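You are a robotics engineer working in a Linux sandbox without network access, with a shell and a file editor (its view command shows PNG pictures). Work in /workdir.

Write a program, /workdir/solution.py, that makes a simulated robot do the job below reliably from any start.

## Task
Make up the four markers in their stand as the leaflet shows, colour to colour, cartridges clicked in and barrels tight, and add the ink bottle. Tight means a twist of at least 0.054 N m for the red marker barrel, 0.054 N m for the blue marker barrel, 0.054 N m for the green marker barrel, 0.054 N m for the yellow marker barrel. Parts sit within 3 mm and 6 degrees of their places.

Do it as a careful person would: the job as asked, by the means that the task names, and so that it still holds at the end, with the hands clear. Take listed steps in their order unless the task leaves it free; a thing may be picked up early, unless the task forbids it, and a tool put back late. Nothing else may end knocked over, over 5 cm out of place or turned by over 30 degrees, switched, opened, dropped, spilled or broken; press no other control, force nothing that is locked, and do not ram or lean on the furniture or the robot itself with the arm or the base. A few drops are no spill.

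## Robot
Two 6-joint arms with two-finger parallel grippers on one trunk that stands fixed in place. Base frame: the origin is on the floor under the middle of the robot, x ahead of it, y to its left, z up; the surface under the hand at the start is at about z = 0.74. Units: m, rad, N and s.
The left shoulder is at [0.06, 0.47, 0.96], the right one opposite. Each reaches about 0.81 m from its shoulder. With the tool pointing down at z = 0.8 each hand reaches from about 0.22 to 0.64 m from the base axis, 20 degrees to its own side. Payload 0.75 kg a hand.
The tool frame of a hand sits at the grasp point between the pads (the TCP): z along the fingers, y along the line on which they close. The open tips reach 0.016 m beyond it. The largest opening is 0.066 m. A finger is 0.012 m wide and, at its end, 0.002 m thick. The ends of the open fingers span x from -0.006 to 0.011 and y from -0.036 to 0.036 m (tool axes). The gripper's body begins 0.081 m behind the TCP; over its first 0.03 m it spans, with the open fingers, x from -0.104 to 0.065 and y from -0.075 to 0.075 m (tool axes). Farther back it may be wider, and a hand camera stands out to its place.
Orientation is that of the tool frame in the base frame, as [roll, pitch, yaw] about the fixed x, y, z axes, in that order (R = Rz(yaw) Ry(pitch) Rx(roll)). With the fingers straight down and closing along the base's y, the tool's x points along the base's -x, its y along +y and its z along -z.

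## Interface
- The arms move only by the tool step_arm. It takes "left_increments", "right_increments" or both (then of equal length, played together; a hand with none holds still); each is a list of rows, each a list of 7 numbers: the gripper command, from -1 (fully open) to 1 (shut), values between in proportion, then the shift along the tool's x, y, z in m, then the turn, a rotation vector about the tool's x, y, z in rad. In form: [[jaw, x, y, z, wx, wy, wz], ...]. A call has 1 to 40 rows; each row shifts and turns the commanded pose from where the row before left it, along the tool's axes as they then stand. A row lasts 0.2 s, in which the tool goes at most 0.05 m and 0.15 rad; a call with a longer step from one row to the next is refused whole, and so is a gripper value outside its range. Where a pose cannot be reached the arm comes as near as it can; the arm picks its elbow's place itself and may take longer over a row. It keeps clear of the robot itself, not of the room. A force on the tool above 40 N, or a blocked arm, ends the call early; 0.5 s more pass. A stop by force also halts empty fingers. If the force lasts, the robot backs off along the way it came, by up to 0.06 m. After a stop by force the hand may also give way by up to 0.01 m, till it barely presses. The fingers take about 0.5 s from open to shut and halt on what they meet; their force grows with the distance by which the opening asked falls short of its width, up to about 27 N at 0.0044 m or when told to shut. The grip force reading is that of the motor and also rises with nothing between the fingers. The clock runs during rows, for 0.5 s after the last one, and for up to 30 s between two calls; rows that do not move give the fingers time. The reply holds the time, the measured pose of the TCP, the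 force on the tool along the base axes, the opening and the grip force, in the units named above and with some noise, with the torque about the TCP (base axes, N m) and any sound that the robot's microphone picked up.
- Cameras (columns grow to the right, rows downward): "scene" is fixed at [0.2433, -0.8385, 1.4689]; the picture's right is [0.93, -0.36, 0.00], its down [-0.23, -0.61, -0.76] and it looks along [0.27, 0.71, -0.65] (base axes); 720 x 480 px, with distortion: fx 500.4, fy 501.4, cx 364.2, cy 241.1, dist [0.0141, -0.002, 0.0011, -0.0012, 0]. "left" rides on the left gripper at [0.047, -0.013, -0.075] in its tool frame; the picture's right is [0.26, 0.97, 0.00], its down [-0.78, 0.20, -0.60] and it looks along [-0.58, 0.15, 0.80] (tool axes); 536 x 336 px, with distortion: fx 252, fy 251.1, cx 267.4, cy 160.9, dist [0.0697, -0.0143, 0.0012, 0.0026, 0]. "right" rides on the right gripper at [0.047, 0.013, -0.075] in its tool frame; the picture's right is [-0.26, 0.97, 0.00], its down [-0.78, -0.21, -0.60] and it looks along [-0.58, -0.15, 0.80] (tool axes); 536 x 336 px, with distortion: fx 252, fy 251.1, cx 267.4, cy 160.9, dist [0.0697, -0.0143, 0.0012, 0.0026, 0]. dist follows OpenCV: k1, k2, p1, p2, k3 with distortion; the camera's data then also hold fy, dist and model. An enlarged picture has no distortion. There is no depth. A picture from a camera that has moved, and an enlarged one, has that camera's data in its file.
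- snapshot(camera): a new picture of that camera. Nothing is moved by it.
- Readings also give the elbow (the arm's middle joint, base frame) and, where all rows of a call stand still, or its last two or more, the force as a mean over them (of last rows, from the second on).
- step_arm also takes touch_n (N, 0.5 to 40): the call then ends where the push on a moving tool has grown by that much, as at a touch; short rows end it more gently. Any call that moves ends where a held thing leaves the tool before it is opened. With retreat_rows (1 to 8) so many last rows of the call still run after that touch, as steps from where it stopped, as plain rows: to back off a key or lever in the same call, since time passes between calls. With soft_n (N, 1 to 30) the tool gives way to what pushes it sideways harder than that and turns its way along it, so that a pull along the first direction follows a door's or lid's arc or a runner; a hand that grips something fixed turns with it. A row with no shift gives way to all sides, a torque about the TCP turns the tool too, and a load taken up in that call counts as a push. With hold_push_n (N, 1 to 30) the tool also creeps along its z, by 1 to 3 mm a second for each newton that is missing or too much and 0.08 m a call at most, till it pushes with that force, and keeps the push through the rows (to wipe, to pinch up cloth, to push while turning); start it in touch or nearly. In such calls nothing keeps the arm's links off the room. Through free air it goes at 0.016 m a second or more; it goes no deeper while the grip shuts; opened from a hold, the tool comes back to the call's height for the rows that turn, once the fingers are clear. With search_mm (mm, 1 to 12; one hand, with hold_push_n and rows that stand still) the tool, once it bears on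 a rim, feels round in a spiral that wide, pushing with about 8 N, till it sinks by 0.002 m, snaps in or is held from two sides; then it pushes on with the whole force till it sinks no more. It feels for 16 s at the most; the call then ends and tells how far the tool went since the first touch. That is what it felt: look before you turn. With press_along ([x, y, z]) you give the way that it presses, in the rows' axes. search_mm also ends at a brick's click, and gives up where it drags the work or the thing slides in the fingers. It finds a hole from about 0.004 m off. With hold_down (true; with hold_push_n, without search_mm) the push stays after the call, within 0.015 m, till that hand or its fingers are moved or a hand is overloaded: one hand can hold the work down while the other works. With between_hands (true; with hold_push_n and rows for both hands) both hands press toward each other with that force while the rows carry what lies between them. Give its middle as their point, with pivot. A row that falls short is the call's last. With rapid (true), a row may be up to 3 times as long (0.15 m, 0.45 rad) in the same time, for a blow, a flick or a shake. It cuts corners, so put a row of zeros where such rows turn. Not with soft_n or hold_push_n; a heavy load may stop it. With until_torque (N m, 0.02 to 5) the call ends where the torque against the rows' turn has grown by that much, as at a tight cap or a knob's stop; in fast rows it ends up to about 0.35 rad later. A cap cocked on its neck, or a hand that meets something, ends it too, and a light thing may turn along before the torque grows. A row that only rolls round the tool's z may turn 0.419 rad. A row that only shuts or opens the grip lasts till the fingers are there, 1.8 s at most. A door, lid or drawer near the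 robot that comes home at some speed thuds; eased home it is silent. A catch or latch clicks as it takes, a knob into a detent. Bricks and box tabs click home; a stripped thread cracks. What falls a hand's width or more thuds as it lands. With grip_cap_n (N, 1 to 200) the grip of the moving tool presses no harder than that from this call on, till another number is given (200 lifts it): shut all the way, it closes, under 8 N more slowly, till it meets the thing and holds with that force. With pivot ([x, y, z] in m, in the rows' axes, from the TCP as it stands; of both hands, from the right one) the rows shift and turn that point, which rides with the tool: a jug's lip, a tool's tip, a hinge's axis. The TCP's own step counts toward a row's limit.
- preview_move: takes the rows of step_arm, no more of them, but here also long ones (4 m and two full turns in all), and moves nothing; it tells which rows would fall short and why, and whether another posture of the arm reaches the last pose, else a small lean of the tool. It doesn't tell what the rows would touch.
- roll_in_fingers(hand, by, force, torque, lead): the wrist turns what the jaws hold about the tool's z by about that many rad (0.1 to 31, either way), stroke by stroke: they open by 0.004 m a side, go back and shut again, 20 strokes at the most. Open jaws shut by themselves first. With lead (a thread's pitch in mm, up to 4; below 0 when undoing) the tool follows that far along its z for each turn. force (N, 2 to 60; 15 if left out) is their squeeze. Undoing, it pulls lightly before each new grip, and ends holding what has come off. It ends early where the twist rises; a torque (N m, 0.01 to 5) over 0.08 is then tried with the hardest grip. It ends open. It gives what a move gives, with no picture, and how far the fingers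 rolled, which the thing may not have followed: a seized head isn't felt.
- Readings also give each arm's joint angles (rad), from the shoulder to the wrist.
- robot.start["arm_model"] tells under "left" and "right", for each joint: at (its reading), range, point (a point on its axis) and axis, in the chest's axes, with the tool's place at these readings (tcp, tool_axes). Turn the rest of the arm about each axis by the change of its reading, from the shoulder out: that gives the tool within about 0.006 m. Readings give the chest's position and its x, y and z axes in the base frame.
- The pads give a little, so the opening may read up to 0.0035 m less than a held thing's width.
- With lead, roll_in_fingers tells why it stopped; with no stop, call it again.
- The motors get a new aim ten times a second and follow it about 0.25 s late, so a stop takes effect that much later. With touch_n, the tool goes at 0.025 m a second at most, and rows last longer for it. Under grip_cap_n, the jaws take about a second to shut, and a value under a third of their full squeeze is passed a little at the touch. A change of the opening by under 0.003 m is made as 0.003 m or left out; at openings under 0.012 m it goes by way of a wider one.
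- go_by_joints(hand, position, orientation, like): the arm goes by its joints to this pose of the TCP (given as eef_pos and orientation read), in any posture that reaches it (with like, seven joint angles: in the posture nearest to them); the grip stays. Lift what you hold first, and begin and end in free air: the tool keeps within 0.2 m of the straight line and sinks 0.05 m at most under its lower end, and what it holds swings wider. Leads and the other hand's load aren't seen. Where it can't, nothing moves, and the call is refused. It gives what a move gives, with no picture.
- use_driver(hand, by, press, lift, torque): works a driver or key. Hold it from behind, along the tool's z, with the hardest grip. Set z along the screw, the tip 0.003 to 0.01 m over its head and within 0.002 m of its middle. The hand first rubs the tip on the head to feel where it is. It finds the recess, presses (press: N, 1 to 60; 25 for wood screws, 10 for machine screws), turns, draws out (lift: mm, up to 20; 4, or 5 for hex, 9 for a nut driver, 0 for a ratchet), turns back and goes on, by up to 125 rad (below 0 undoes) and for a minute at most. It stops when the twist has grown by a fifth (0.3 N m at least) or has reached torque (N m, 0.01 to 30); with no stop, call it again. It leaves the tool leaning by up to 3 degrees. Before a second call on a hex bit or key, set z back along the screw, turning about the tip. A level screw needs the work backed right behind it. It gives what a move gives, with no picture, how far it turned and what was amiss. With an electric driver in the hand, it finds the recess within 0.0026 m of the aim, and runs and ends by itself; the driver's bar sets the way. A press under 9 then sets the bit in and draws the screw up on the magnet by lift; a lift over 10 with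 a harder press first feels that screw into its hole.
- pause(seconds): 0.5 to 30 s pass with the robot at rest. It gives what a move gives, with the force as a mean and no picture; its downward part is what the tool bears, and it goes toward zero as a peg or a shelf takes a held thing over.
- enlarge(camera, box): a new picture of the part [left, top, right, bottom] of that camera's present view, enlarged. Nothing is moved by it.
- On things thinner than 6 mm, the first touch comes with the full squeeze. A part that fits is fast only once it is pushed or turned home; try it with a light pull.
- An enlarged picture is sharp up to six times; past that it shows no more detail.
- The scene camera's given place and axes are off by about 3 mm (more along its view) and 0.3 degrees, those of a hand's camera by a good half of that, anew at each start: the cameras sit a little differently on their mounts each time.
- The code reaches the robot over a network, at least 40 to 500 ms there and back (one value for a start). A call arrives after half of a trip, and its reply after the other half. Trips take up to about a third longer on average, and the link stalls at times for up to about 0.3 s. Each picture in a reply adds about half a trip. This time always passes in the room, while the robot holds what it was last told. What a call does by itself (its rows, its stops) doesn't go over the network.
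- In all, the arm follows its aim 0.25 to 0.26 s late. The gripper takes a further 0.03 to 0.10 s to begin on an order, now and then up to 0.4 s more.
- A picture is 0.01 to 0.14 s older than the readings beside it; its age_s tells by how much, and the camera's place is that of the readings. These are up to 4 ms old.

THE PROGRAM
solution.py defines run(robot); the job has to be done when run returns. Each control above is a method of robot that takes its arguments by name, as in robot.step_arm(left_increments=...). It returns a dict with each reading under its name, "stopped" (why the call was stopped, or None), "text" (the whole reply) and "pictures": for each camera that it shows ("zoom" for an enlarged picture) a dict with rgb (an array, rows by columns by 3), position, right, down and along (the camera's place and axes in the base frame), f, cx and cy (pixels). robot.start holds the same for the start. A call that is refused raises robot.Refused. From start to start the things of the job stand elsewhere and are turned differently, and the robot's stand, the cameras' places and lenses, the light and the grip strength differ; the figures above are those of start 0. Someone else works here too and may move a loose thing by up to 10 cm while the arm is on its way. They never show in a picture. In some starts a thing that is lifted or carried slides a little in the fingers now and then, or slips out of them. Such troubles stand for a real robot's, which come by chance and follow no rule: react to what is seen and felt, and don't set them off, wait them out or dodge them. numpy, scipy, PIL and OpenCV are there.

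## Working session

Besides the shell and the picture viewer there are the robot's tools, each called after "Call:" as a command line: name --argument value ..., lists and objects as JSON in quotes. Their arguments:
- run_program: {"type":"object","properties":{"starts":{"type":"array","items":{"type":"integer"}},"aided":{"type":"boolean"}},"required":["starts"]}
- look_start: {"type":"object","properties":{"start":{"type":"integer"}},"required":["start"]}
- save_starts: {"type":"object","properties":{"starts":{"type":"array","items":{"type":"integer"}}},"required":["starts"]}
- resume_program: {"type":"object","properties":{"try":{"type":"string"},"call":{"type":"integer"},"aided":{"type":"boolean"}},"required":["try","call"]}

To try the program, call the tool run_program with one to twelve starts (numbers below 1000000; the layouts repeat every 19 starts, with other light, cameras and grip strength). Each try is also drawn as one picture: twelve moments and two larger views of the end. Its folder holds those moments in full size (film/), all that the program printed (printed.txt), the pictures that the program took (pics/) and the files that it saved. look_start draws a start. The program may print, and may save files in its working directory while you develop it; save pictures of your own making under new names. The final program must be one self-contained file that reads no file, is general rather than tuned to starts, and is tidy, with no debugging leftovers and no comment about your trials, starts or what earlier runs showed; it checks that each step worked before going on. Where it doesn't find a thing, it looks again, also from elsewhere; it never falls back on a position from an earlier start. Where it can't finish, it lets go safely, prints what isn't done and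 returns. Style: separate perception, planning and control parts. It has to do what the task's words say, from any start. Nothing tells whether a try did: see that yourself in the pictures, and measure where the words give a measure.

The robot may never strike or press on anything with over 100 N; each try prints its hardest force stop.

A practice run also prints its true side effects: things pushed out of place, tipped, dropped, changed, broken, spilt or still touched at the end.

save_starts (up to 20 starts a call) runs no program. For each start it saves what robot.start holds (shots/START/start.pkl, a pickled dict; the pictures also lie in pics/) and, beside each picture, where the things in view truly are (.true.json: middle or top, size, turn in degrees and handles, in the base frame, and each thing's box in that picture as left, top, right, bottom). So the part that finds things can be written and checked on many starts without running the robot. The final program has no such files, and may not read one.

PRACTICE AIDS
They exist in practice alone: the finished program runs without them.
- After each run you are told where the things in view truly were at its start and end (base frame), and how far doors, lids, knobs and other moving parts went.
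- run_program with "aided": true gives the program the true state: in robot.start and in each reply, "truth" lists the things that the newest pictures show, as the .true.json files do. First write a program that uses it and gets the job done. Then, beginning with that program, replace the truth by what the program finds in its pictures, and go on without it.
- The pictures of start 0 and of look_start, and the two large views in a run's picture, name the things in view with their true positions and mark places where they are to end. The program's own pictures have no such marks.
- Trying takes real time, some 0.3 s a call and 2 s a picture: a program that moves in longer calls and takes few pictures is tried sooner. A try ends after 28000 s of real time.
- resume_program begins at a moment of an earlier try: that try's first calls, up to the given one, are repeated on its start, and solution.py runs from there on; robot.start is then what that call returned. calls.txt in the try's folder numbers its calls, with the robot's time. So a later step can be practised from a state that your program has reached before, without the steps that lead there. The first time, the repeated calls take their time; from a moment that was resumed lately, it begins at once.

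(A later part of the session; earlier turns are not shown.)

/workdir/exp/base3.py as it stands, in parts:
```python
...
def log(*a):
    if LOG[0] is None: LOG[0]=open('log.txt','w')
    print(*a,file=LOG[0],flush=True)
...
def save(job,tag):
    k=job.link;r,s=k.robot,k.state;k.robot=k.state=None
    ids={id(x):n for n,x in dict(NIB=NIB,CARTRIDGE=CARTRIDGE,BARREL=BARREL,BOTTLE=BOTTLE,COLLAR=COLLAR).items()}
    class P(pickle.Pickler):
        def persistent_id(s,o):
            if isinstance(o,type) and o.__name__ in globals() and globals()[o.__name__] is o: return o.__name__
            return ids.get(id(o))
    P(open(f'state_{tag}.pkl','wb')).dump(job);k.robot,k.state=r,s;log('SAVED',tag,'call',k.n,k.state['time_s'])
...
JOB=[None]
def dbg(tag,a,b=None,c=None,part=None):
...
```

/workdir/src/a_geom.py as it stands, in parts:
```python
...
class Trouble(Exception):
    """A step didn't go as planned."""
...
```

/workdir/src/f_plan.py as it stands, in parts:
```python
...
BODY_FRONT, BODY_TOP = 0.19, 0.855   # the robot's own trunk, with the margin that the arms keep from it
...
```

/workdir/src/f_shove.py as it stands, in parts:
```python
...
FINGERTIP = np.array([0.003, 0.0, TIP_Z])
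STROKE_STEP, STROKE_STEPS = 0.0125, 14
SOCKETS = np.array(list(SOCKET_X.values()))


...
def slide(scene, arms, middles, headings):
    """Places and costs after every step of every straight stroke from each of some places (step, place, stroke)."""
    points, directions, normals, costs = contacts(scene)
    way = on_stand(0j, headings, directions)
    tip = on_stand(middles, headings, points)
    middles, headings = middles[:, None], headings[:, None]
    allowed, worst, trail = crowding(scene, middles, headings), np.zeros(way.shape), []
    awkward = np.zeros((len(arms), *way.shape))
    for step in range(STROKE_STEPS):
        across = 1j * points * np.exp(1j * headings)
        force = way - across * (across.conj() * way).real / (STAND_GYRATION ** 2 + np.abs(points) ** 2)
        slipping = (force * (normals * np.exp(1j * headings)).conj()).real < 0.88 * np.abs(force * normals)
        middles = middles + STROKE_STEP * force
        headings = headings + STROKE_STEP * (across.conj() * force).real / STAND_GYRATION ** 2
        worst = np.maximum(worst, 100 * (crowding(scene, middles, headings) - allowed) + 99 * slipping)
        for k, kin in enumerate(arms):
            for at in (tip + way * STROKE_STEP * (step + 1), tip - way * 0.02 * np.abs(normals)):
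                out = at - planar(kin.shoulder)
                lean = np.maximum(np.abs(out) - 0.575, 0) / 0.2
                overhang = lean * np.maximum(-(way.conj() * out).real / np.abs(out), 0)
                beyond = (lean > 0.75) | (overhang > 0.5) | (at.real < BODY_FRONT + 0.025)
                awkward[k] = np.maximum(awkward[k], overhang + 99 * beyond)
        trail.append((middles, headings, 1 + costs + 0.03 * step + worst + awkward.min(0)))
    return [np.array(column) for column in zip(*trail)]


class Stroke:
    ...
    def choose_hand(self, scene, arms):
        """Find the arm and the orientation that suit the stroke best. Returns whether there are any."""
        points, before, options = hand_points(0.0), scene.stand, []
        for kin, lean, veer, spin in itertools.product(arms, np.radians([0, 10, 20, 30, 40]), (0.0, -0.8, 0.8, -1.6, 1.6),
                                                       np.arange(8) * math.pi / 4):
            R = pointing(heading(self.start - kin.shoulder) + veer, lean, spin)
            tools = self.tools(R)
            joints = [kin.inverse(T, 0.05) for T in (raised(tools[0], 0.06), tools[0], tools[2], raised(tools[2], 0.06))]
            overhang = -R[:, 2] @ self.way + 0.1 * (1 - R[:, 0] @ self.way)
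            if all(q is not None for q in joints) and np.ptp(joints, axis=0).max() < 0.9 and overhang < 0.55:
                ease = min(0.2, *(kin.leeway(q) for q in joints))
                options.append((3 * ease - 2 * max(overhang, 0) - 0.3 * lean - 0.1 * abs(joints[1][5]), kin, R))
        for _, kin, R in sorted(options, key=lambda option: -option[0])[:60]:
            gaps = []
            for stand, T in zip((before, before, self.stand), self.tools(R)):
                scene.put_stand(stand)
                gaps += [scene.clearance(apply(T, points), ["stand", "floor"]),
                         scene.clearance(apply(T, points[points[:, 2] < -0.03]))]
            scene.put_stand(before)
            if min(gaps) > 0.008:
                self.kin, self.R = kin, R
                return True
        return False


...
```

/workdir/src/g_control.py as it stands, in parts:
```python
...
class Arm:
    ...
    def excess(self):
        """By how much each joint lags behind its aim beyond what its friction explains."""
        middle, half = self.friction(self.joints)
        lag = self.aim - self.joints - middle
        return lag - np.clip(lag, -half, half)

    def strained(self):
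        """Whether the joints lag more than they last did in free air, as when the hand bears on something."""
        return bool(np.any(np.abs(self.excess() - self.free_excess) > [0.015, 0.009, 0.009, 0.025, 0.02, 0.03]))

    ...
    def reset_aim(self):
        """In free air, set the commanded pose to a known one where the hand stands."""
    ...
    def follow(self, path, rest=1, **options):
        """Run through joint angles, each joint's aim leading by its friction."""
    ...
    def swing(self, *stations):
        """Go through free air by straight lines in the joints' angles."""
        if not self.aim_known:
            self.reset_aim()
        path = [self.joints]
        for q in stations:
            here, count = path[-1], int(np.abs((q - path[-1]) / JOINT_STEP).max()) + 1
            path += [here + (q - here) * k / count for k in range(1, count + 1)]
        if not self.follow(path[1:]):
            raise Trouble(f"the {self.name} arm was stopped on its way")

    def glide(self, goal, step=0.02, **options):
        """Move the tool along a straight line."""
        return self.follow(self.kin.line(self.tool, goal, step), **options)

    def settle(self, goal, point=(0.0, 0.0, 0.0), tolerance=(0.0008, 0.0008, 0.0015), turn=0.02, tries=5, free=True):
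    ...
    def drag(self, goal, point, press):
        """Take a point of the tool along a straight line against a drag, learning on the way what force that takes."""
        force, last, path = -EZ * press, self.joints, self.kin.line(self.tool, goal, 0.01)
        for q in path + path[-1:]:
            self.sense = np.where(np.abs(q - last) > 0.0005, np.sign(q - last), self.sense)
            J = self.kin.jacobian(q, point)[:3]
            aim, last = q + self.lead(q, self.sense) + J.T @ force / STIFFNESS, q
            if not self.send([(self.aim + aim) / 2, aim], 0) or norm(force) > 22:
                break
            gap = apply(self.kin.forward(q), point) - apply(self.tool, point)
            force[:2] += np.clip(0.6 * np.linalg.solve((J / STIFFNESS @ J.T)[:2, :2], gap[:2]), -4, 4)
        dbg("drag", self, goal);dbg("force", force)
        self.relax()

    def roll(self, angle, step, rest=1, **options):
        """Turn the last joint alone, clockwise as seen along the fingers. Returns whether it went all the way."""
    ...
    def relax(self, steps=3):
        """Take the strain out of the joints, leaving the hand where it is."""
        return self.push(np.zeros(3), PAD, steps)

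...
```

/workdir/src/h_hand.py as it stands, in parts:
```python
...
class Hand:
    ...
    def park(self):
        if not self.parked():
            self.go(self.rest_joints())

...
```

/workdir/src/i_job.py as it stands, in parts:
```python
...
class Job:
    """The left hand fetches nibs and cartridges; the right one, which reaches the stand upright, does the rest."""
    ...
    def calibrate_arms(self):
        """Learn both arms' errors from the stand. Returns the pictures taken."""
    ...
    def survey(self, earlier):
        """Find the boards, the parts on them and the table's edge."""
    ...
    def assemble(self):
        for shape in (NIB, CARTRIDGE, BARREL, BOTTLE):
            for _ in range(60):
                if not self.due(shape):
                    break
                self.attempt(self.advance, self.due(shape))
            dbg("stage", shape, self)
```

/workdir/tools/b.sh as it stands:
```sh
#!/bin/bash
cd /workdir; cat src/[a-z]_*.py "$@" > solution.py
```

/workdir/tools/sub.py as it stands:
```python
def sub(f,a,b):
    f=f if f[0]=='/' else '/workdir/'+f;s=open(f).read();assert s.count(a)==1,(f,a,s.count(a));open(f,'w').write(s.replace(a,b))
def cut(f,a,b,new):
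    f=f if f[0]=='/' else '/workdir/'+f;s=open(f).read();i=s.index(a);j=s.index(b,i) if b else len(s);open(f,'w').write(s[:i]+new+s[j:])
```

```bash
cd /workdir && grep -h "stroke\|locate\|drag\|down" runs/036_start0/log.txt runs/036_start11/log.txt | cut -c1-200
```

```text
59 stroke L red [-0.137 -0.014  0.   ] lean 40 to [ 0.4382 -0.0725 -0.5373]
  63 down l [2.0, 0.2, 2.6] lag [1, 20, 3, 12, -15, -11] w 0.0
  78 drag l [0.9, -0.5, -4.3] lag [4, -24, 12, 18, -4, -14] w 0.0
  84 locate v27 ([95.1, 41.2, -1.1, 0.7, 0.0, -22.2], 1.0, 331) (([0.538, -0.088, 0.76], -54.0, 0), array([ 0.5409, -0.0858, -0.9241]))
84 stroke L red [-0.136 -0.017  0.   ] lean 30 to [ 0.4328 -0.0716 -0.5169]
  89 down l [0.4, 0.6, 0.7] lag [5, 16, 10, -3, -9, 4] w 0.0
  104 drag l [-0.5, -0.2, -5.8] lag [4, -25, 4, 4, -1, 3] w 0.0
  110 locate v28 ([89.4, 41.7, -0.7, 0.9, -0.0, -20.9], 0.99, 343) (([0.527, -0.081, 0.76], -51.0, 0), array([ 0.5311, -0.0795, -0.8818]))
110 stroke L red [-0.123 -0.021  0.   ] lean 30 to [ 0.4332 -0.0706 -0.5055]
  115 down l [0.2, 0.8, 1.9] lag [3, 22, 8, 2, -8, 4] w 0.0009
  129 drag l [-0.3, 0.4, -5.5] lag [5, -24, 2, -4, -3, 6] w 0.0009
  135 locate v29 ([79.2, 39.4, 0.6, 0.4, 0.3, -19.2], 0.99, 399) (([0.518, -0.077, 0.76], -49.0, 0), array([ 0.5216, -0.0746, -0.8398]))
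135 stroke L red [-0.11  -0.023  0.   ] lean 20 to [ 0.4341 -0.0702 -0.4956]
  141 down l [1.8, 0.7, 2.4] lag [2, 19, 6, 0, -2, 5] w 0.0
  154 drag l [-1.3, 0.3, 1.9] lag [41, -6, 9, 12, 9, 14] w 0.0
  160 locate v30 ([-1.5, 8.2, -0.5, 1.3, -0.2, 2.1], 0.98, 385) (([0.434, -0.064, 0.76], -27.0, 0), array([ 0.4367, -0.0622, -0.4592]))
60 stroke R recess [-0.136 -0.023  0.   ] lean 0 to [ 0.4528 -0.09   -2.3345]
  67 down r [-0.8, 0.5, -0.1] lag [-4, 20, 3, 5, -1, -4] w 0.0004
  83 drag r [-1.1, 1.2, 6.2] lag [13, 4, 25, 9, 14, 2] w 0.0
  89 locate v27 ([-1.2, 3.0, 1.0, 0.8, -0.4, -4.1], 1.0, 419) (([0.454, -0.089, 0.76], -138.0, 0), array([ 0.4559, -0.0913, -2.4065]))
89 stroke R recess [-0.112  0.006  0.   ] lean 20 to [ 0.3601 -0.1091 -2.679 ]
  94 down r [-0.3, -0.4, -0.4] lag [-2, 17, 11, 4, -10, -4] w 0.0
  108 drag r [-2.4, 0.8, 0.5] lag [16, -8, 18, 10, 10, -3] w 0.0
  114 locate v28 ([1.6, 2.0, 1.2, 1.9, -0.2, -2.0], 0.99, 403) (([0.358, -0.11, 0.76], -155.0, 0), array([ 0.3596, -0.1116, -2.7148]))
```

View /workdir/runs/036_start12/film.png

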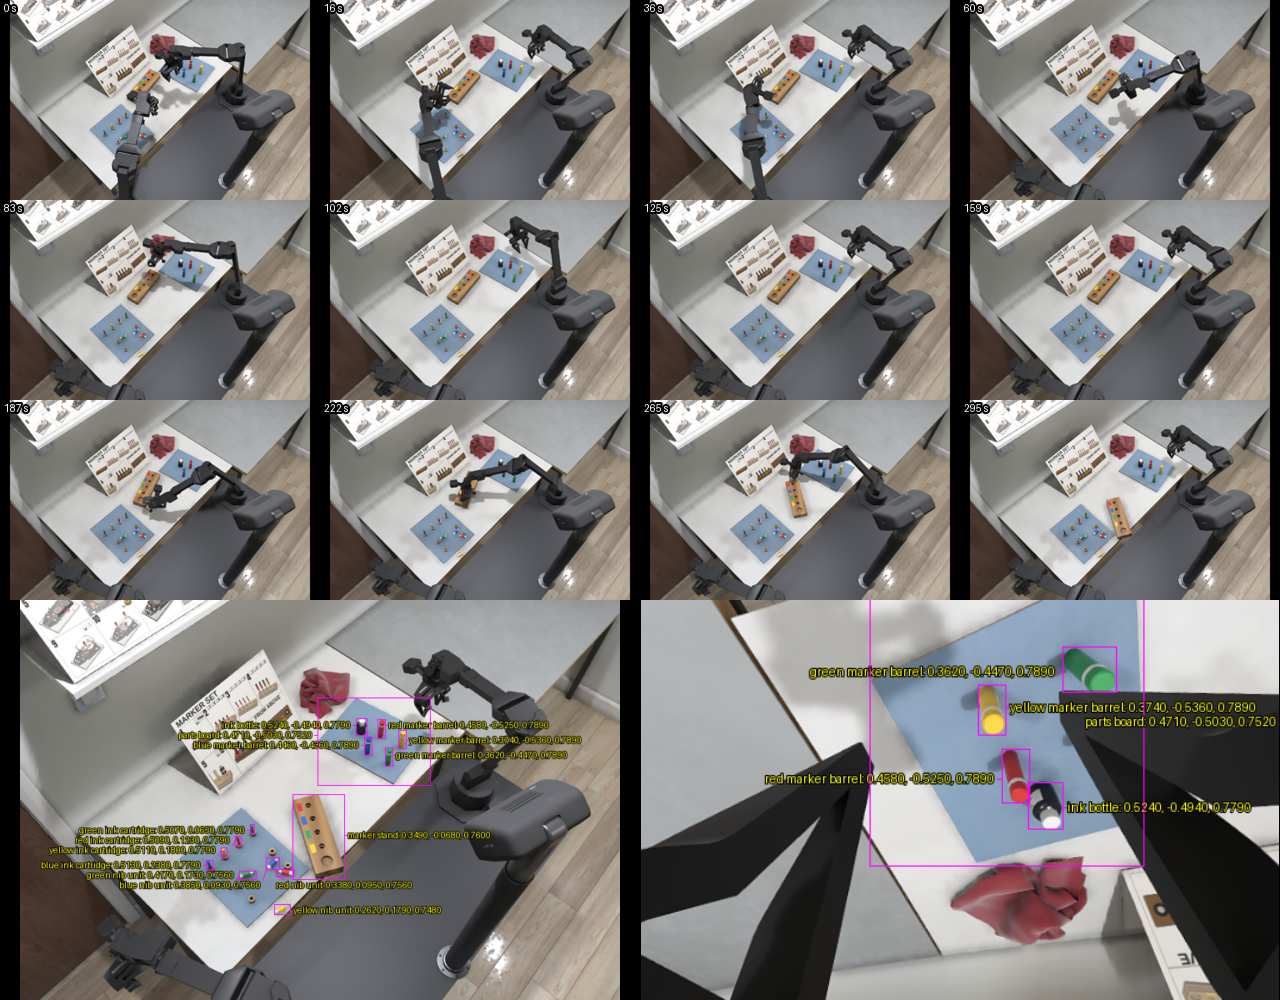

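```bash
cd /workdir && python3 - <<'E'
exec(open('/workdir/tools/sub.py').read())
f='src/f_shove.py'
sub(f,"""                beyond = (lean > 0.75) | (overhang > 0.5) | (at.real < BODY_FRONT + 0.025)
                awkward[k] = np.maximum(awkward[k], overhang + 99 * beyond)
""","""                beyond = (lean > np.where(normals, 0.75, HOLE_LEAN)) | (overhang > 0.45) | (at.real < BODY_FRONT + 0.025)
                awkward[k] = np.maximum(awkward[k], overhang + 0.5 * lean + 99 * beyond)
""")
sub(f,"STROKE_STEP, STROKE_STEPS = 0.0125, 14\n","STROKE_STEP, STROKE_STEPS = 0.0125, 14\nHOLE_LEAN = 0.36   # fingers that lean more ride up out of a hole\n")
sub(f,"""            if all(q is not None for q in joints) and np.ptp(joints, axis=0).max() < 0.9 and overhang < 0.55:
""","""            holds = overhang < 0.55 and not (self.in_hole and lean > HOLE_LEAN)
            if holds and all(q is not None for q in joints) and np.ptp(joints, axis=0).max() < 0.9:
""")
E
timeout 570 python3 tools/t15.py
```

```text
0 Rred138/20 || Lside88/20 Rside50/20 1.2
1 Lside162/30 || Rside162/30 0.8
2 Lside62/10 || Rside38/20 1.5
3 Rred62/0 || Rside50/40 1.0
4 Rrec138/10 || Rside25/40 Lside38/30 STUCK 85 36.8
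5 Rrec88/0 Rrec112/10 || Rside63/20 Rside100/30 Lside50/30 8.4
6 Rred150/0 Rrec50/20 || Rside38/30 Lside12/20 Rside138/40 25.4
7 Rrec162/10 Rred88/10 || STUCK 135 18.4
8 Lred88/10 || Lside25/20 Rside88/20 2.2
9 || 0.0
10 Lrec62/10 || Rside62/40 1.0
11 Rrec150/10 Rrec63/0 Lside100/30 || STUCK 184 17.0
12 Rred150/10 Rside125/10 || Rside162/30 Rside112/30 6.5
13 Rred100/10 || Rside38/40 STUCK 54 24.4
14 Lside100/20 || Rside87/30 1.0
15 Rside175/30 Rrec38/0 || STUCK 163 19.7
16 Rred175/0 || Rside100/40 Rside100/30 3.0
17 Lred88/10 Lside88/20 || Rside62/30 Rside38/30 STUCK 41 35.4
18 Lrec162/20 Lrec50/0 || Rside75/20 Lside125/20 9.1
```

```bash
cd /workdir && python3 - <<'E'
exec(open('/workdir/tools/sub.py').read())
f='src/g_control.py'
sub(f,"""        if not self.aim_known:
            self.reset_aim()
        path = [self.joints]
""","""        if not self.aim_known or self.astray():
            self.reset_aim()
        path = [self.joints]
""")
sub(f,"""            raise Trouble(f"the {self.name} arm was stopped on its way")
""","""            raise Trouble(f"the {self.name} arm was stopped on its way")
        if self.astray():
            dbg("astray", self)
            self.reset_aim()
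            self.follow([stations[-1]])
""")
sub(f,"""    def strained(self):""","""    def astray(self):
        \"\"\"Whether a hand in free air is so far from its aim that the robot must have another one.\"\"\"
        return bool(np.any(np.abs(self.excess()) > [0.02, 0.03, 0.025, 0.03, 0.03, 0.03]))

    def strained(self):""")
sub(f,"""        dbg("drag", self, goal);dbg("force", force)
        self.relax()
""","""        dbg("drag", self, goal);dbg("force", force)
        self.relax()
        self.aim_known = False
""")
E
cat > exp/g1.py <<'E'
def run(robot):
    job=JOB[0]=Job(robot);sc=job.scene
    job.survey(job.calibrate_arms());save(job,'survey')
    job.assemble()
    for h in job.hands: h.park()
    print('left:',[p.name for p in sc.parts.values() if not p.done],round(time.process_time()))
E
tools/b.sh exp/base3.py exp/g1.py
```

```text
(no output)
```

Call:
run_program --starts '[9]' --aided true

```text
start 9: the program ran to its end; ended at 2621 s after 1328 calls; force stops 0; side effects: markers bottle is still touched; picture: runs/038_start9/film.png
truly, at the start (base frame, m): marker stand middle [0.456, -0.075, 0.76], turned -28.0 degrees; red nib unit middle [0.315, 0.264, 0.756], turned 87.0 degrees; blue nib unit middle [0.439, 0.213, 0.756], turned -24.0 degrees; green nib unit middle [0.436, 0.277, 0.756], turned 37.0 degrees; yellow nib unit middle [0.319, 0.223, 0.756], turned -176.0 degrees; red ink cartridge middle [0.511, 0.228, 0.779], turned -88.0 degrees; red marker barrel middle [0.44, -0.437, 0.789], turned -83.0 degrees; blue ink cartridge middle [0.507, 0.344, 0.779], turned -88.0 degrees; blue marker barrel middle [0.428, -0.348, 0.789], turned -83.0 degrees; green ink cartridge middle [0.514, 0.17, 0.779],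 turned -88.0 degrees; green marker barrel middle [0.344, -0.359, 0.789], turned -83.0 degrees; yellow ink cartridge middle [0.509, 0.286, 0.779], turned -88.0 degrees; yellow marker barrel middle [0.355, -0.448, 0.789], turned -83.0 degrees; parts board middle [0.455, 0.257, 0.753], turned -88.0 degrees; parts board middle [0.452, -0.415, 0.752], turned -83.0 degrees
truly, at the end (base frame, m): marker stand middle [0.427, -0.067, 0.76], turned -32.0 degrees; blue nib unit middle [0.383, -0.04, 0.775], turned -152.0 degrees; green nib unit middle [0.427, -0.067, 0.775], turned -32.0 degrees; yellow nib unit middle [0.472, -0.095, 0.775], turned -32.0 degrees; ink bottle middle [0.293, -0.55, 0.964], turned -159.0 degrees; red marker barrel middle [0.339, -0.012, 0.833], turned -78.0 degrees; blue ink cartridge middle [0.383, -0.04, 0.823], turned -117.0 degrees; blue marker barrel middle [0.551, 0.481, 0.75], turned -49.0 degrees; green ink cartridge middle [0.554, 0.049, 0.745], turned 139.0 degrees; green marker barrel middle [0.344, -0.359, 0.789], turned -83.0 degrees; yellow ink cartridge middle [0.522, 0.28, 0.779], turned -89.0 degrees; yellow marker barrel middle [0.355, -0.448, 0.789], turned -83.0 degrees; parts board middle [0.452, -0.415, 0.752], turned -83.0 degrees; parts board middle [0.468, 0.251, 0.753], turned -88.0 degrees
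ack: the fingers didn't get to the red nib unit
   at call 299
setback: the fingers didn't get to the red nib unit
   at call 314
setback: the red ink cartridge isn't where it was
   at call 426
setback: the blue ink cartridge isn't where it was
   at call 441
setback: the green ink cartridge isn't where it was
   at call 456
setback: the yellow ink cartridge isn't where it was
   at call 470
setback: the blue ink cartridge isn't held as it should be
   at call 555
setback: the green ink cartridge doesn't show in its seat
   at call 604
setback: the yellow ink cartridge isn't where it was
   at call 617
setback: the green ink cartridge doesn't show in its seat
   at call 735
setback: the yellow ink cartridge isn't where it was
   at call 749
setback: the green ink cartridge isn't where it was
   at call 764
setback: the yellow ink cartridge isn't where it was
   at call 778
setback: the yellow ink cartridge isn't where it was
   at call 792
setback: the yellow ink cartridge isn't where it was
   at call 806
setback: the yellow ink cartridge isn't where it was
   at call 820
setback: there is no way to take the green ink cartridge
   at call 825
setback: there is no way to take the green ink cartridge
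   at call 836
setback: there is no way to take the green ink cartridge
   at call 846
setback: the red marker barrel isn't where it was
   at call 854
setback: the blue marker barrel isn't held as it should be
   at call 881
setback: the blue marker barrel isn't held as it should be
   at call 890
setback: the blue marker barrel isn't held as it should be
   at call 1032
setback: the blue marker barrel isn't held as it should be
   at call 1043
setback: the blue marker barrel isn't held as it should be
   at call 1097
setback: the blue marker barrel isn't held as it should be
   at call 1106
setback: the blue marker barrel can't be put in as it is held
   at call 1151
setback: the blue marker barrel can't be handed over as it is held
   at call 1158
setback: the stand isn't where it was
   at call 1186
setback: the stand isn't where it was
   at call 1197
setback: the stand isn't where it was
   at call 1233
setback: the stand isn't where it was
   at call 1244
setback: the stand isn't where it was
   at call 1279
setback: the stand isn't where it was
   at call 1290
setback: the stand isn't where it was
   at call 1322
left: ['green ink cartridge', 'yellow ink cartridge', 'blue marker barrel', 'green marker barrel', 'yellow marker barrel', 'ink bottle'] 157
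```

```bash
cd /workdir; wc -l runs/038_start9/log.txt; sed -n 1,135p runs/038_start9/log.txt | cut -c1-210
```

```text
627 runs/038_start9/log.txt
  36 calibrated [ 0.4639 -0.0779 -0.5031] [2.  1.1 1.9 1.1 1.1 1.8 0.6 1.2 0.8 1.  0.7 1.5 0.8 2.2]
  48 stock green marker barrel 0.55 [ 0.345 -0.358  0.789] up [1. 1. 0.]
  48 stock yellow marker barrel 0.44 [ 0.355 -0.449  0.789] up [ 0. -1.  0.]
  48 stock ink bottle 0.41 [ 0.569 -0.412  0.778] up [ 5. -1. -1.]
  48 stock red marker barrel 0.35 [ 0.442 -0.439  0.789] up [ 2. -2.  0.]
  48 stock blue marker barrel 0.33 [ 0.432 -0.351  0.789] up [ 4. -3.  0.]
  61 stock blue ink cartridge 0.84 [0.521 0.342 0.779] up [14. -2.  0.]
  61 stock yellow ink cartridge 0.7 [0.52  0.283 0.779] up [11. -3.  0.]
  61 stock green nib unit 0.54 [0.447 0.275 0.756] lying [11. -2.  0.]
  61 stock blue nib unit 0.5 [0.449 0.211 0.756] lying [10. -2.  0.]
  61 stock yellow nib unit 0.48 [0.328 0.221 0.756] lying [ 9. -2.  0.]
  61 stock green ink cartridge 0.48 [0.523 0.166 0.779] up [ 9. -4.  0.]
  61 stock red nib unit 0.46 [0.327 0.263 0.756] lying [12. -1.  0.]
  61 stock red ink cartridge 0.3 [0.522 0.225 0.779] up [11. -3.  0.]
  61 front 0.2560000000000001 0.6860897426630246
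SAVED survey call 61 143.2
61 stroke R recess [-0.036  0.009  0.   ] lean 20 to [ 0.4296 -0.0652 -0.5437]
  67 down r [1.1, 0.4, 2.9] lag [-2, 14, 18, 10, -13, -8] w 0.0
  74 drag r [3.8, -3.3, 6.9] lag [52, 2, 18, 26, 14, 4] w 0.0
  74 force [-4.4838  0.8625 -4.    ] 
  81 locate v27 ([6.9, -1.3, 0.2, 1.0, 0.2, -1.5], 0.98, 397) (([0.427, -0.067, 0.76], -32.0, 0), array([ 0.4348, -0.0698, -0.5705]))
   ! 85 1.56 times; it has an f, cx and cy of its own 
  85 inspect v28 ([-3.0, 0.4, -0.3, 0.2, 1.9, -4.9], 0.89, 158) ([0.319, 0.223, 0.756], -176.0, 90)
85 pick yellow nib unit L merit 2.2 tilt 20 open 35  202.9
  94 take l [0.7, 0.7, -0.2] lag [3, 14, -2, -4, 5, 5] w 0.035
  95 shut l [1.3, 0.4, -0.1] lag [3, 13, 0, -2, 5, 5] w 0.0175
  96 lifted l [-0.8, 0.9, -2.7] lag [1, -25, -2, 6, 6, -6] w 0.0175
   ! 97 1.82 times; it has an f, cx and cy of its own 
  97 held v29 ([-1.8, -0.3, 0.6, 0.2, 0.7, -0.3], 0.78, 108) ([0.32, 0.224, 0.794], -175.0, 90)
   ! 99 1.83 times; it has an f, cx and cy of its own 
  99 held v30 ([0.1, -0.3, 0.3, -0.2, -0.1, 0.1], 0.84, 114) ([0.358, 0.022, 0.88], -13.0, 49)
   ! 103 2.96 times; it has an f, cx and cy of its own 
  103 meet v31 ([1.5, 0.7, 0.1, -0.0, 0.0, 0.2], 0.86, 75) ([0.359, 0.021, 0.88], -13.0, 49)
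   ! 105 2.65 times; it has an f, cx and cy of its own 
  105 meet v32 ([0.8, -0.4, -0.6, -0.2, -0.3, -0.1], 0.88, 81) ([0.359, 0.021, 0.88], -13.0, 49)
  109 received r [0.1, 0.6, 0.0] lag [2, 14, -1, 8, -1, -6] w 0.0154
   ! 112 1.99 times; it has an f, cx and cy of its own 
  112 held v33 ([0.1, 0.7, 0.8, 0.7, 0.6, 0.2], 0.81, 101) ([0.359, 0.022, 0.88], -13.0, 49)
  115 stand v34 ([-0.0, 0.4, 0.2, 0.1, 0.2, -0.1], 0.99, 157) 
   ! 117 1.98 times; it has an f, cx and cy of its own 
  117 held v35 ([-0.2, -0.1, 0.1, -0.3, 0.1, 0.0], 0.76, 97) ([0.469, -0.095, 0.814], -33.0, 1)
  119 stand v36 ([0.1, -0.5, 0.7, -0.0, 0.3, 0.0], 1.0, 101) 
  124 align r [-0.3, -0.2, -1.9] lag [0, 10, -3, 0, 10, -5] w 0.0154
   ! 128 the right tool went since the first touch [-0.0008, -0.0028, -0.0121]
  128 felt r [0.7, -1.2, -0.4] lag [0, 24, 8, 0, 0, 0] w 0.0151
  128 said the right tool went since the first touch: [-0.0008, -0.0028, -0.0121] | stopped in row 3 (right hand): it sank and bears again, or is held from two sides; the commanded pose is now the measured one 
  134 stand v37 ([0.1, 0.5, 0.1, 0.0, 0.1, -0.1], 1.0, 256) 
   ! 135 2.56 times; it has an f, cx and cy of its own 
  135 seat v38 ([0.3, 0.3, 0.0, -0.1, 0.6, -0.2], 0.96, 96) ([0.2, -0.4, -0.5], 0.0, 0)
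135 done yellow nib unit ([0.2, -0.4, -0.5], 0.0, 0) 277.5 cpu 32
SAVED yellow_nib_unit call 135 277.5
   ! 139 1.53 times; it has an f, cx and cy of its own 
  139 inspect v39 ([0.3, -0.1, 1.9, 0.1, 0.0, -1.7], 0.89, 156) ([0.436, 0.277, 0.756], 37.0, 90)
139 pick green nib unit L merit 2.17 tilt 20 open 35  288.3
  146 take l [-0.5, 0.4, -2.2] lag [-5, 13, 1, 8, -2, -12] w 0.0343
  147 shut l [0.7, -0.3, -2.1] lag [-3, 11, 3, -10, 0, 4] w 0.0175
  148 lifted l [-2.2, 0.4, -5.7] lag [-3, -29, -3, -16, 13, 10] w 0.0175
   ! 149 1.79 times; it has an f, cx and cy of its own 
  149 held v40 ([0.9, 0.3, 1.0, -0.3, -1.1, -0.1], 0.83, 117) ([0.436, 0.276, 0.791], 36.0, 90)
   ! 151 1.82 times; it has an f, cx and cy of its own 
  151 held v41 ([0.0, -0.3, 0.1, -0.2, 0.0, -0.1], 0.83, 117) ([0.352, 0.023, 0.886], 54.0, 71)
   ! 155 3.05 times; it has an f, cx and cy of its own 
  155 meet v42 ([-1.3, -0.2, -1.5, 0.3, -0.0, -0.2], 0.79, 56) ([0.352, 0.023, 0.885], 54.0, 71)
   ! 157 2.63 times; it has an f, cx and cy of its own 
  157 meet v43 ([-0.5, 0.2, -2.7, 0.2, 0.2, -0.2], 0.68, 43) ([0.352, 0.024, 0.884], 54.0, 71)
  164 received r [0.3, 0.2, 0.4] lag [2, 10, -2, 4, 2, 0] w 0.0151
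   ! 167 1.99 times; it has an f, cx and cy of its own 
  167 held v44 ([-0.7, -0.5, 2.6, -0.9, -1.0, 0.1], 0.8, 98) ([0.351, 0.024, 0.884], 55.0, 71)
  171 stand v45 ([0.5, -1.1, 0.4, 0.0, -0.1, 0.0], 0.99, 181) 
   ! 173 1.95 times; it has an f, cx and cy of its own 
  173 held v46 ([-0.0, 0.2, -0.2, 0.3, -0.2, 0.2], 0.78, 102) ([0.431, -0.072, 0.815], -32.0, 1)
  175 stand v47 ([-0.3, 0.4, 0.1, 0.1, -0.1, -0.1], 1.0, 117) 
  177 align r [0.6, -0.0, -2.2] lag [2, 14, -3, -2, 4, 6] w 0.0151
   ! 182 the right tool went since the first touch [-0.0021, -0.0003, -0.0113]
  182 felt r [-2.0, -0.1, 0.7] lag [0, 24, 8, 0, 0, 0] w 0.0151
  182 said the right tool went since the first touch: [-0.0021, -0.0003, -0.0113] | stopped in row 3 (right hand): it sank and bears again, or is held from two sides; the commanded pose is now the measured one 
  188 stand v48 ([0.1, -0.3, 0.2, 0.0, -0.2, -0.0], 0.98, 331) 
   ! 189 2.56 times; it has an f, cx and cy of its own 
  189 seat v49 ([-0.2, -0.0, 0.1, -0.2, -1.0, 0.5], 0.82, 68) ([0.0, 0.0, -0.5], 0.0, 0)
189 done green nib unit ([0.0, 0.0, -0.5], 0.0, 0) 370.9 cpu 36
SAVED green_nib_unit call 189 370.9
   ! 193 1.52 times; it has an f, cx and cy of its own 
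  193 inspect v50 ([0.1, -0.8, 2.3, -0.2, -0.7, -5.5], 0.9, 156) ([0.316, 0.263, 0.756], 87.0, 90)
193 pick red nib unit L merit 2.09 tilt 10 open 35  382.2
  199 take l [-2.0, -1.6, -3.2] lag [-3, 6, -4, -26, -2, 17] w 0.0348
TROUBLE 199 trouble the fingers didn't get to the red nib unit ['advance', 'fetch', 'take']
  205 locate v51 ([-0.6, 0.5, 0.3, 1.5, -0.4, 0.0], 0.99, 370) (([0.427, -0.067, 0.76], -32.0, 0), array([ 0.4346, -0.0698, -0.5721]))
   ! 209 1.35 times; it has an f, cx and cy of its own 
  209 inspect v52 ([4.0, 0.4, 1.0, 3.9, -0.1, -2.0], 0.95, 164) ([0.442, 0.21, 0.756], -24.0, 90)
209 pick blue nib unit L merit 2.1 tilt 10 open 35  413.7
  216 take l [0.0, 1.1, -2.2] lag [1, 16, -9, -8, 0, -1] w 0.0338
  217 shut l [1.5, -0.4, -2.3] lag [1, 13, -3, -11, 2, 9] w 0.0175
  218 lifted l [-4.7, 0.3, -11.6] lag [0, -43, -8, -15, 8, 12] w 0.0175
   ! 219 1.52 times; it has an f, cx and cy of its own 
  219 held v53 ([2.7, 0.7, 1.3, 0.1, -2.8, 0.1], 0.92, 137) ([0.438, 0.209, 0.785], -27.0, 90)
   ! 221 1.48 times; it has an f, cx and cy of its own 
  221 held v54 ([0.1, 0.6, 0.2, 1.6, -0.2, -0.0], 0.8, 119) ([0.423, 0.015, 0.866], -4.0, 28)
   ! 225 2.98 times; it has an f, cx and cy of its own 
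  225 meet v55 ([-1.0, -1.5, 0.2, -0.9, 0.5, -0.3], 0.52, 44) ([0.421, 0.016, 0.864], -4.0, 28)
   ! 227 2.58 times; it has an f, cx and cy of its own 
  227 meet v56 ([-0.4, -0.8, -0.4, -0.6, 0.1, 0.1], 0.6, 57) ([0.421, 0.016, 0.864], -4.0, 28)
  235 received r [0.9, -0.5, -0.5] lag [2, 12, -1, 5, -2, 0] w 0.0151
   ! 238 2.00 times; it has an f, cx and cy of its own 
  238 held v57 ([-1.6, 1.1, -1.6, -0.8, 1.1, 0.3], 0.66, 88) ([0.422, 0.017, 0.864], -3.0, 28)
  241 stand v58 ([0.3, 0.9, -1.1, 0.2, -0.0, -0.1], 0.98, 193) 
   ! 243 2.05 times; it has an f, cx and cy of its own 
  243 held v59 ([0.0, 0.4, -0.6, -0.2, -0.2, 0.0], 0.73, 92) ([0.385, -0.039, 0.814], -32.0, 0)
  245 stand v60 ([0.2, -0.6, -0.5, 0.0, 0.0, 0.2], 1.0, 132) 
  250 align r [0.1, -0.3, 1.1] lag [-1, -23, 4, 7, 0, -3] w 0.0151
   ! 252 the right tool went since the first touch [-0.0007, -0.0014, -0.0008]
  252 felt r [0.9, 0.6, 12.0] lag [0, 22, 8, 0, 0, 0] w 0.0151
  252 said the right tool went since the first touch: [-0.0007, -0.0014, -0.0008] 
   ! 253 the right tool went since the first touch [0.0012, -0.0022, -0.0006]
  253 felt r [1.8, -1.9, 11.1] lag [0, 21, 8, 0, 0, 0] w 0.0151
  253 said the right tool went since the first touch: [0.0012, -0.0022, -0.0006] 
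TROUBLE 253 trouble the blue nib unit didn't go in ['advance', 'deliver', 'insert']
  259 locate v61 ([0.6, -0.6, 2.3, 0.5, -0.5, -0.2], 1.0, 217) (([0.427, -0.067, 0.76], -32.0, 0), array([ 0.4354, -0.0708, -0.5735]))
  262 stand v62 ([-0.6, 2.1, -1.7, 0.4, -0.2, -0.1], 0.98, 191) 
   ! 264 2.05 times; it has an f, cx and cy of its own 
  264 held v63 ([-0.4, 0.6, 1.3, 0.6, 0.5, 0.4], 0.75, 93) ([0.387, -0.036, 0.817], -32.0, 1)
  266 stand v64 ([0.2, -1.4, -0.1, 0.1, 0.0, 0.3], 1.0, 129) 
  268 align r [-0.4, -0.1, -1.6] lag [2, 9, 17, -3, 1, 6] w 0.0151
   ! 272 the right tool went since the first touch [-0.0001, -0.0043, -0.0004]
  272 felt r [1.6, -2.9, 11.7] lag [0, 21, 8, 0, 0, 0] w 0.0151
  272 said the right tool went since the first touch: [-0.0001, -0.0043, -0.0004] 
   ! 273 the right tool went since the first touch [0.0012, -0.0009, -0.0005]
  273 felt r [2.7, -3.8, 11.1] lag [0, 21, 8, 0, 0, 0] w 0.0154
  273 said the right tool went since the first touch: [0.0012, -0.0009, -0.0005] 
TROUBLE 273 trouble the blue nib unit didn't go in ['advance', 'deliver', 'insert']
  279 locate v65 ([0.4, -0.8, 2.5, 0.5, -0.5, -0.2], 1.0, 216) (([0.427, -0.067, 0.76], -32.0, 0), array([ 0.4354, -0.0709, -0.5738]))
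  288 stock blue nib unit 0.28 [ 0.601 -0.556  0.747] lying [ 3. -3. -1.]
   ! 292 1.51 times; it has an f, cx and cy of its own 
  292 inspect v68 ([-1.1, 0.2, -1.3, -0.1, 0.1, -0.0], 0.91, 158) ([0.314, 0.262, 0.756], 87.0, 90)
292 pick red nib unit L merit 2.1 tilt 30 open 35  611.6
  299 take l [-3.4, -2.1, -2.0] lag [-11, 11, -2, -2, 1, -11] w 0.035
```

```bash
cd /workdir && cat > tools/l.sh <<'E'
#!/bin/bash
# l.sh run from to : log lines with call numbers in a range
f=$(ls -d /workdir/runs/$1* | head -1)/log.txt
grep -v "it has an f\| said \|since the first touch\|SAVED" $f | awk -v a=${2:-0} -v b=${3:-99999} '{n=($1=="TROUBLE"||$1=="!"||$1=="?")?$2:$1; if(n>=a&&n<=b) print}' | sed 's/  */ /g; s/, /,/g' | cut -c1-${W:-170}
E
chmod +x tools/l.sh; tools/l.sh 038 299 630
```

```text
 299 take l [-3.4,-2.1,-2.0] lag [-11,11,-2,-2,1,-11] w 0.035
TROUBLE 299 trouble the fingers didn't get to the red nib unit ['advance','fetch','take']
 304 locate v69 ([-1.2,0.5,0.2,1.4,-0.4,0.1],0.99,372) (([0.427,-0.067,0.76],-32.0,0),array([ 0.4346,-0.0699,-0.5717]))
 308 inspect v70 ([-5.1,0.4,5.6,0.0,0.5,-0.2],0.88,156) ([0.319,0.257,0.756],88.0,90)
308 pick red nib unit L merit 2.11 tilt 30 open 35 646.3
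 314 take l [-3.6,-2.0,-2.3] lag [-9,12,-3,10,5,-20] w 0.035
TROUBLE 314 trouble the fingers didn't get to the red nib unit ['advance','fetch','take']
 319 locate v71 ([0.1,-0.1,0.4,1.6,-0.4,-0.0],0.98,369) (([0.427,-0.067,0.76],-32.0,0),array([ 0.4346,-0.0701,-0.5725]))
 323 inspect v72 ([-3.4,-0.1,5.1,-0.0,-0.1,0.0],0.87,156) ([0.324,0.254,0.756],88.0,90)
323 pick red nib unit L merit 2.11 tilt 30 open 35 680.5
 330 take l [-1.4,0.7,-2.2] lag [-7,9,-1,-10,7,-3] w 0.0341
 331 shut l [-0.2,-0.4,-2.3] lag [-5,7,1,6,9,-15] w 0.0175
 332 lifted l [-2.6,-2.3,-6.0] lag [-4,-35,-3,2,13,-17] w 0.0175
 333 held v73 ([0.1,-0.5,3.4,-0.7,-1.0,-0.6],0.77,91) ([0.326,0.251,0.79],87.0,90)
 335 held v74 ([0.1,-0.3,0.2,-0.3,0.1,0.6],0.69,90) ([0.424,0.026,0.871],-4.0,54)
 339 meet v75 ([-0.8,-1.0,-2.8,0.7,0.2,-0.5],0.65,81) ([0.424,0.027,0.869],-4.0,54)
 341 meet v76 ([-0.2,-0.2,-0.5,0.2,-0.1,-0.0],0.72,88) ([0.424,0.027,0.869],-4.0,54)
 348 received r [-0.0,-0.5,-0.1] lag [2,15,-7,6,4,1] w 0.0151
 351 held v77 ([-1.0,-2.5,0.1,-0.2,-0.2,0.4],0.78,98) ([0.423,0.028,0.868],-4.0,54)
 354 stand v78 ([0.1,0.8,0.5,0.0,0.2,-0.0],0.98,198) 
 356 held v79 ([0.1,0.1,0.1,0.1,0.0,0.3],0.77,102) ([0.338,-0.01,0.817],87.0,1)
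 358 stand v80 ([0.1,-0.6,0.2,0.1,0.1,0.0],0.99,235) 
 359 align r [0.2,-0.2,-1.8] lag [-1,14,-7,1,6,-6] w 0.0151
 361 felt r [1.2,-1.1,-0.5] lag [0,23,8,0,0,0] w 0.0151
 366 astray r lag [3,31,-36,2,22,2] w 0.0252
 369 stand v81 ([-0.5,2.1,0.7,0.0,-0.1,0.4],0.98,311) 
 370 seat v82 ([0.3,0.3,0.3,-0.1,0.9,-0.2],0.93,93) ([1.1,0.5,-0.5],0.0,0)
370 done red nib unit ([1.1,0.5,-0.5],0.0,0) 755.9 cpu 53
 373 inspect v83 ([0.1,0.5,0.2,-0.1,-0.2,0.3],0.8,138) ([0.598,-0.553,0.748],-91.0,90)
373 pick blue nib unit R merit 0.6 tilt 9 open 35 763.1
 381 take r [1.3,0.6,-0.0] lag [0,15,-6,1,0,3] w 0.0353
 382 shut r [1.5,0.6,0.1] lag [0,14,-5,1,0,3] w 0.0173
 383 lifted r [-1.3,-1.0,-2.5] lag [0,-26,-5,4,3,0] w 0.0173
 384 held v84 ([-2.1,0.4,2.0,-0.1,3.5,0.7],0.7,101) ([0.596,-0.551,0.786],-88.0,90)
 387 held v85 ([-0.1,-0.4,0.0,-0.7,0.0,0.1],0.56,84) ([0.362,-0.008,0.87],153.0,26)
 391 meet v86 ([-0.8,0.4,-3.4,0.6,-0.4,0.3],0.66,78) ([0.362,-0.008,0.868],153.0,26)
 393 meet v87 ([0.1,-0.1,-0.0,0.1,-0.1,0.1],0.64,83) ([0.362,-0.008,0.868],153.0,26)
 398 received l [-0.1,-0.9,-0.0] lag [6,10,-23,-34,1,28] w 0.0154
 401 held v88 ([0.4,-0.2,-1.3,-0.2,-0.5,0.1],0.42,60) ([0.362,-0.009,0.867],153.0,26)
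 405 stand v89 ([0.7,-1.5,-0.2,0.1,0.0,-0.2],0.98,125) 
 407 held v90 ([-0.1,-0.3,-0.3,-0.6,0.1,-0.3],0.51,67) ([0.383,-0.039,0.813],-152.0,0)
 409 stand v91 ([0.3,-0.0,-0.7,0.1,-0.0,-0.1],1.0,126) 
 412 align l [-0.2,-0.2,2.3] lag [2,-23,-2,-2,2,-2] w 0.0151
 416 felt l [0.4,-0.8,-0.6] lag [0,25,8,0,0,0] w 0.0151
 422 stand v92 ([-0.3,0.1,-0.2,0.2,0.1,0.1],0.99,215) 
 423 seat v93 ([0.0,0.5,-0.4,-0.2,0.6,-0.1],0.74,77) ([1.2,0.1,-0.5],0.0,0)
423 done blue nib unit ([1.2,0.1,-0.5],0.0,0) 843.0 cpu 57
 426 inspect v94 ([15.4,-11.2,-3.3,-3.4,-1.5,0.0],1.0,73) ([0.524,0.223,0.779],-88.0,0)
TROUBLE 426 trouble the red ink cartridge isn't where it was ['advance','fetch','inspect']
 432 locate v95 ([-0.4,-0.7,0.5,1.5,-0.4,-0.2],0.99,321) (([0.427,-0.067,0.76],-32.0,0),array([ 0.4348,-0.0699,-0.5721]))
 438 stock red ink cartridge 0.62 [0.535 0.218 0.778] up [11. -5. -1.]
 441 inspect v98 ([10.6,-9.3,-1.9,-0.8,-0.4,-0.0],0.98,72) ([0.519,0.339,0.779],-87.0,0)
TROUBLE 441 trouble the blue ink cartridge isn't where it was ['advance','fetch','inspect']
 446 locate v99 ([-0.1,-0.0,0.6,1.4,-0.3,0.1],0.99,319) (([0.427,-0.067,0.76],-32.0,0),array([ 0.4347,-0.0698,-0.5713]))
 452 stock blue ink cartridge 0.37 [0.534 0.336 0.779] up [15. -3. 0.]
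 456 inspect v102 None ([0.527,0.165,0.779],-90.0,0)
TROUBLE 456 trouble the green ink cartridge isn't where it was ['advance','fetch','inspect']
 461 locate v103 ([-0.3,0.1,0.5,1.5,-0.3,-0.0],0.99,320) (([0.427,-0.067,0.76],-32.0,0),array([ 0.4345,-0.0696,-0.5717]))
 467 stock green ink cartridge 0.74 [0.537 0.16 0.778] up [10. -5. -1.]
 470 inspect v106 None ([0.522,0.281,0.779],-89.0,0)
TROUBLE 470 trouble the yellow ink cartridge isn't where it was ['advance','fetch','inspect']
 475 locate v107 ([0.1,-0.2,0.3,1.5,-0.3,0.0],0.99,318) (([0.427,-0.067,0.76],-32.0,0),array([ 0.4345,-0.0698,-0.5712]))
 481 stock yellow ink cartridge 0.66 [0.532 0.279 0.778] up [10. -2. -1.]
 484 inspect v110 ([0.1,-1.0,-1.7,-0.4,-0.3,-0.0],1.0,72) ([0.524,0.223,0.779],-88.0,0)
484 pick red ink cartridge L merit 2.14 tilt 15 open 25 991.4
 492 take l [-0.2,-0.8,2.4] lag [6,-24,-4,5,-5,2] w 0.0259
 493 shut l [0.1,-1.1,3.5] lag [5,-22,-5,5,-4,2] w 0.0082
 494 lifted l [-3.1,1.0,-3.0] lag [4,-23,-11,1,-1,0] w 0.0082
 495 held v111 ([0.1,0.8,0.7,1.2,0.6,-0.0],0.9,93) ([0.522,0.224,0.812],-88.0,1)
 497 stand v112 ([0.0,0.3,-0.6,0.1,0.0,-0.0],0.97,260) 
 499 held v113 ([0.0,-0.0,0.0,-0.0,0.1,0.0],0.49,54) ([0.34,-0.01,0.846],-121.0,1)
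 501 stand v114 ([0.3,-0.2,-0.6,0.1,0.0,-0.0],1.0,236) 
 506 align l [0.1,-0.3,-1.4] lag [0,16,0,7,-5,-4] w 0.0082
 507 felt l [1.3,-1.9,-3.8] lag [0,23,8,0,0,0] w 0.0084
 513 stand v115 ([-0.3,0.2,-0.3,0.1,-0.0,0.1],0.94,236) 
 514 seat v116 ([0.3,-1.0,-0.4,-0.1,-0.2,0.0],0.75,82) ([-0.3,0.9,1.0],-14.0,0)
 517 astray r lag [1,30,-33,-9,13,5] w 0.0211
 520 stand v117 ([0.6,0.5,-0.1,0.1,0.2,0.1],0.99,304) 
 526 above r [0.4,1.0,0.8] lag [-3,11,19,4,-12,-3] w 0.0211
 528 push 6 r [0.5,1.1,-0.1] lag [0,34,13,1,1,1] w 0.0082
 529 push 10 r [-0.1,1.0,0.0] lag [0,42,21,4,-4,0] w 0.0082
 ! 530 heard snap
 530 push 14 r [-0.7,0.6,-1.1] lag [1,50,22,3,0,0] w 0.0082
533 done red ink cartridge ([1.1,0.5,-0.0],-14.0,0) 1070.6 cpu 77
 537 inspect v118 ([-4.4,-3.2,-1.4,-0.7,4.9,0.1],1.0,73) ([0.519,0.339,0.779],-87.0,0)
537 pick blue ink cartridge L merit 2.14 tilt 15 open 25 1081.9
 548 take l [0.6,-0.1,0.9] lag [1,-26,3,-3,2,3] w 0.0252
 549 shut l [0.5,0.7,1.3] lag [0,-24,3,3,0,-3] w 0.0082
 550 lifted l [-2.7,0.0,-5.2] lag [0,-24,-10,-1,14,8] w 0.0082
 551 held v119 ([0.2,1.7,0.1,0.6,0.8,-0.0],0.89,90) ([0.518,0.34,0.809],-88.0,1)
 553 stand v120 ([-0.2,0.7,0.1,-0.0,0.3,-0.1],1.0,126) 
 555 held v121 ([0.1,0.2,0.2,-0.0,-0.1,-0.0],0.33,37) ([0.385,-0.037,0.844],-60.0,0)
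TROUBLE 555 trouble the blue ink cartridge isn't held as it should be ['advance','deliver','insert','approach_seat','check_held']
 561 locate v122 ([-0.1,-1.6,0.4,1.3,-0.4,0.0],0.98,318) (([0.427,-0.067,0.76],-32.0,0),array([ 0.4347,-0.0701,-0.5714]))
 573 stock blue ink cartridge 0.41 [0.582 0.45 0.743] lying [13. -3. -2.]
 577 inspect v125 ([1.0,-3.5,0.1,-0.9,-0.2,0.0],1.0,73) ([0.527,0.165,0.779],-90.0,0)
577 pick green ink cartridge L merit 1.9 tilt 30 open 25 1157.4
 585 take l [-1.7,1.2,-5.4] lag [2,-32,12,1,-4,3] w 0.0259
 586 shut l [-1.9,1.0,-4.6] lag [2,-31,11,1,-6,2] w 0.0082
 587 lifted l [0.2,-0.7,-4.2] lag [0,-33,1,3,1,4] w 0.0082
 588 held v126 ([-2.2,2.6,1.6,-0.3,0.4,0.0],0.93,83) ([0.526,0.164,0.811],-90.0,1)
 590 stand v127 ([1.1,-0.2,-1.3,0.0,0.1,-0.2],1.0,107) 
 592 held v128 ([-0.4,0.4,0.2,1.5,0.5,-0.0],0.8,73) ([0.426,-0.066,0.842],-63.0,1)
 594 stand v129 ([-1.4,0.5,0.0,-0.0,-0.0,0.1],0.99,112) 
 595 align l [-0.2,0.5,-2.3] lag [-4,-25,-10,4,2,-4] w 0.0082
 596 felt l [6.7,-0.6,6.2] lag [0,24,8,0,0,0] w 0.0082
 597 felt l [4.0,2.0,4.5] lag [0,24,8,0,0,0] w 0.0082
 603 stand v130 ([0.3,0.8,0.1,0.1,0.0,0.1],0.96,156) 
 604 seat v131 ([-0.2,0.0,8.4,-0.0,-0.0,0.0],0.12,22) ([35.0,-103.1,-78.0],-12.0,90)
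TROUBLE 604 trouble the green ink cartridge doesn't show in its seat ['advance','deliver','check_seat']
 609 locate v132 ([-0.3,-0.9,0.5,1.6,-0.4,0.0],0.98,323) (([0.427,-0.067,0.76],-32.0,0),array([ 0.4346,-0.0698,-0.5715]))
 613 stock green ink cartridge 0.47 [ 0.408 -0.175 0.742] lying [ 6. -2. -3.]
 617 inspect v135 None ([0.522,0.281,0.779],-89.0,0)
TROUBLE 617 trouble the yellow ink cartridge isn't where it was ['advance','fetch','inspect']
 622 locate v136 ([0.0,0.0,0.7,1.4,-0.4,-0.0],0.98,321) (([0.427,-0.067,0.76],-32.0,0),array([ 0.4346,-0.0698,-0.5718]))
 628 stock yellow ink cartridge 0.36 [0.536 0.275 0.776] up [14. -6. -3.]
```

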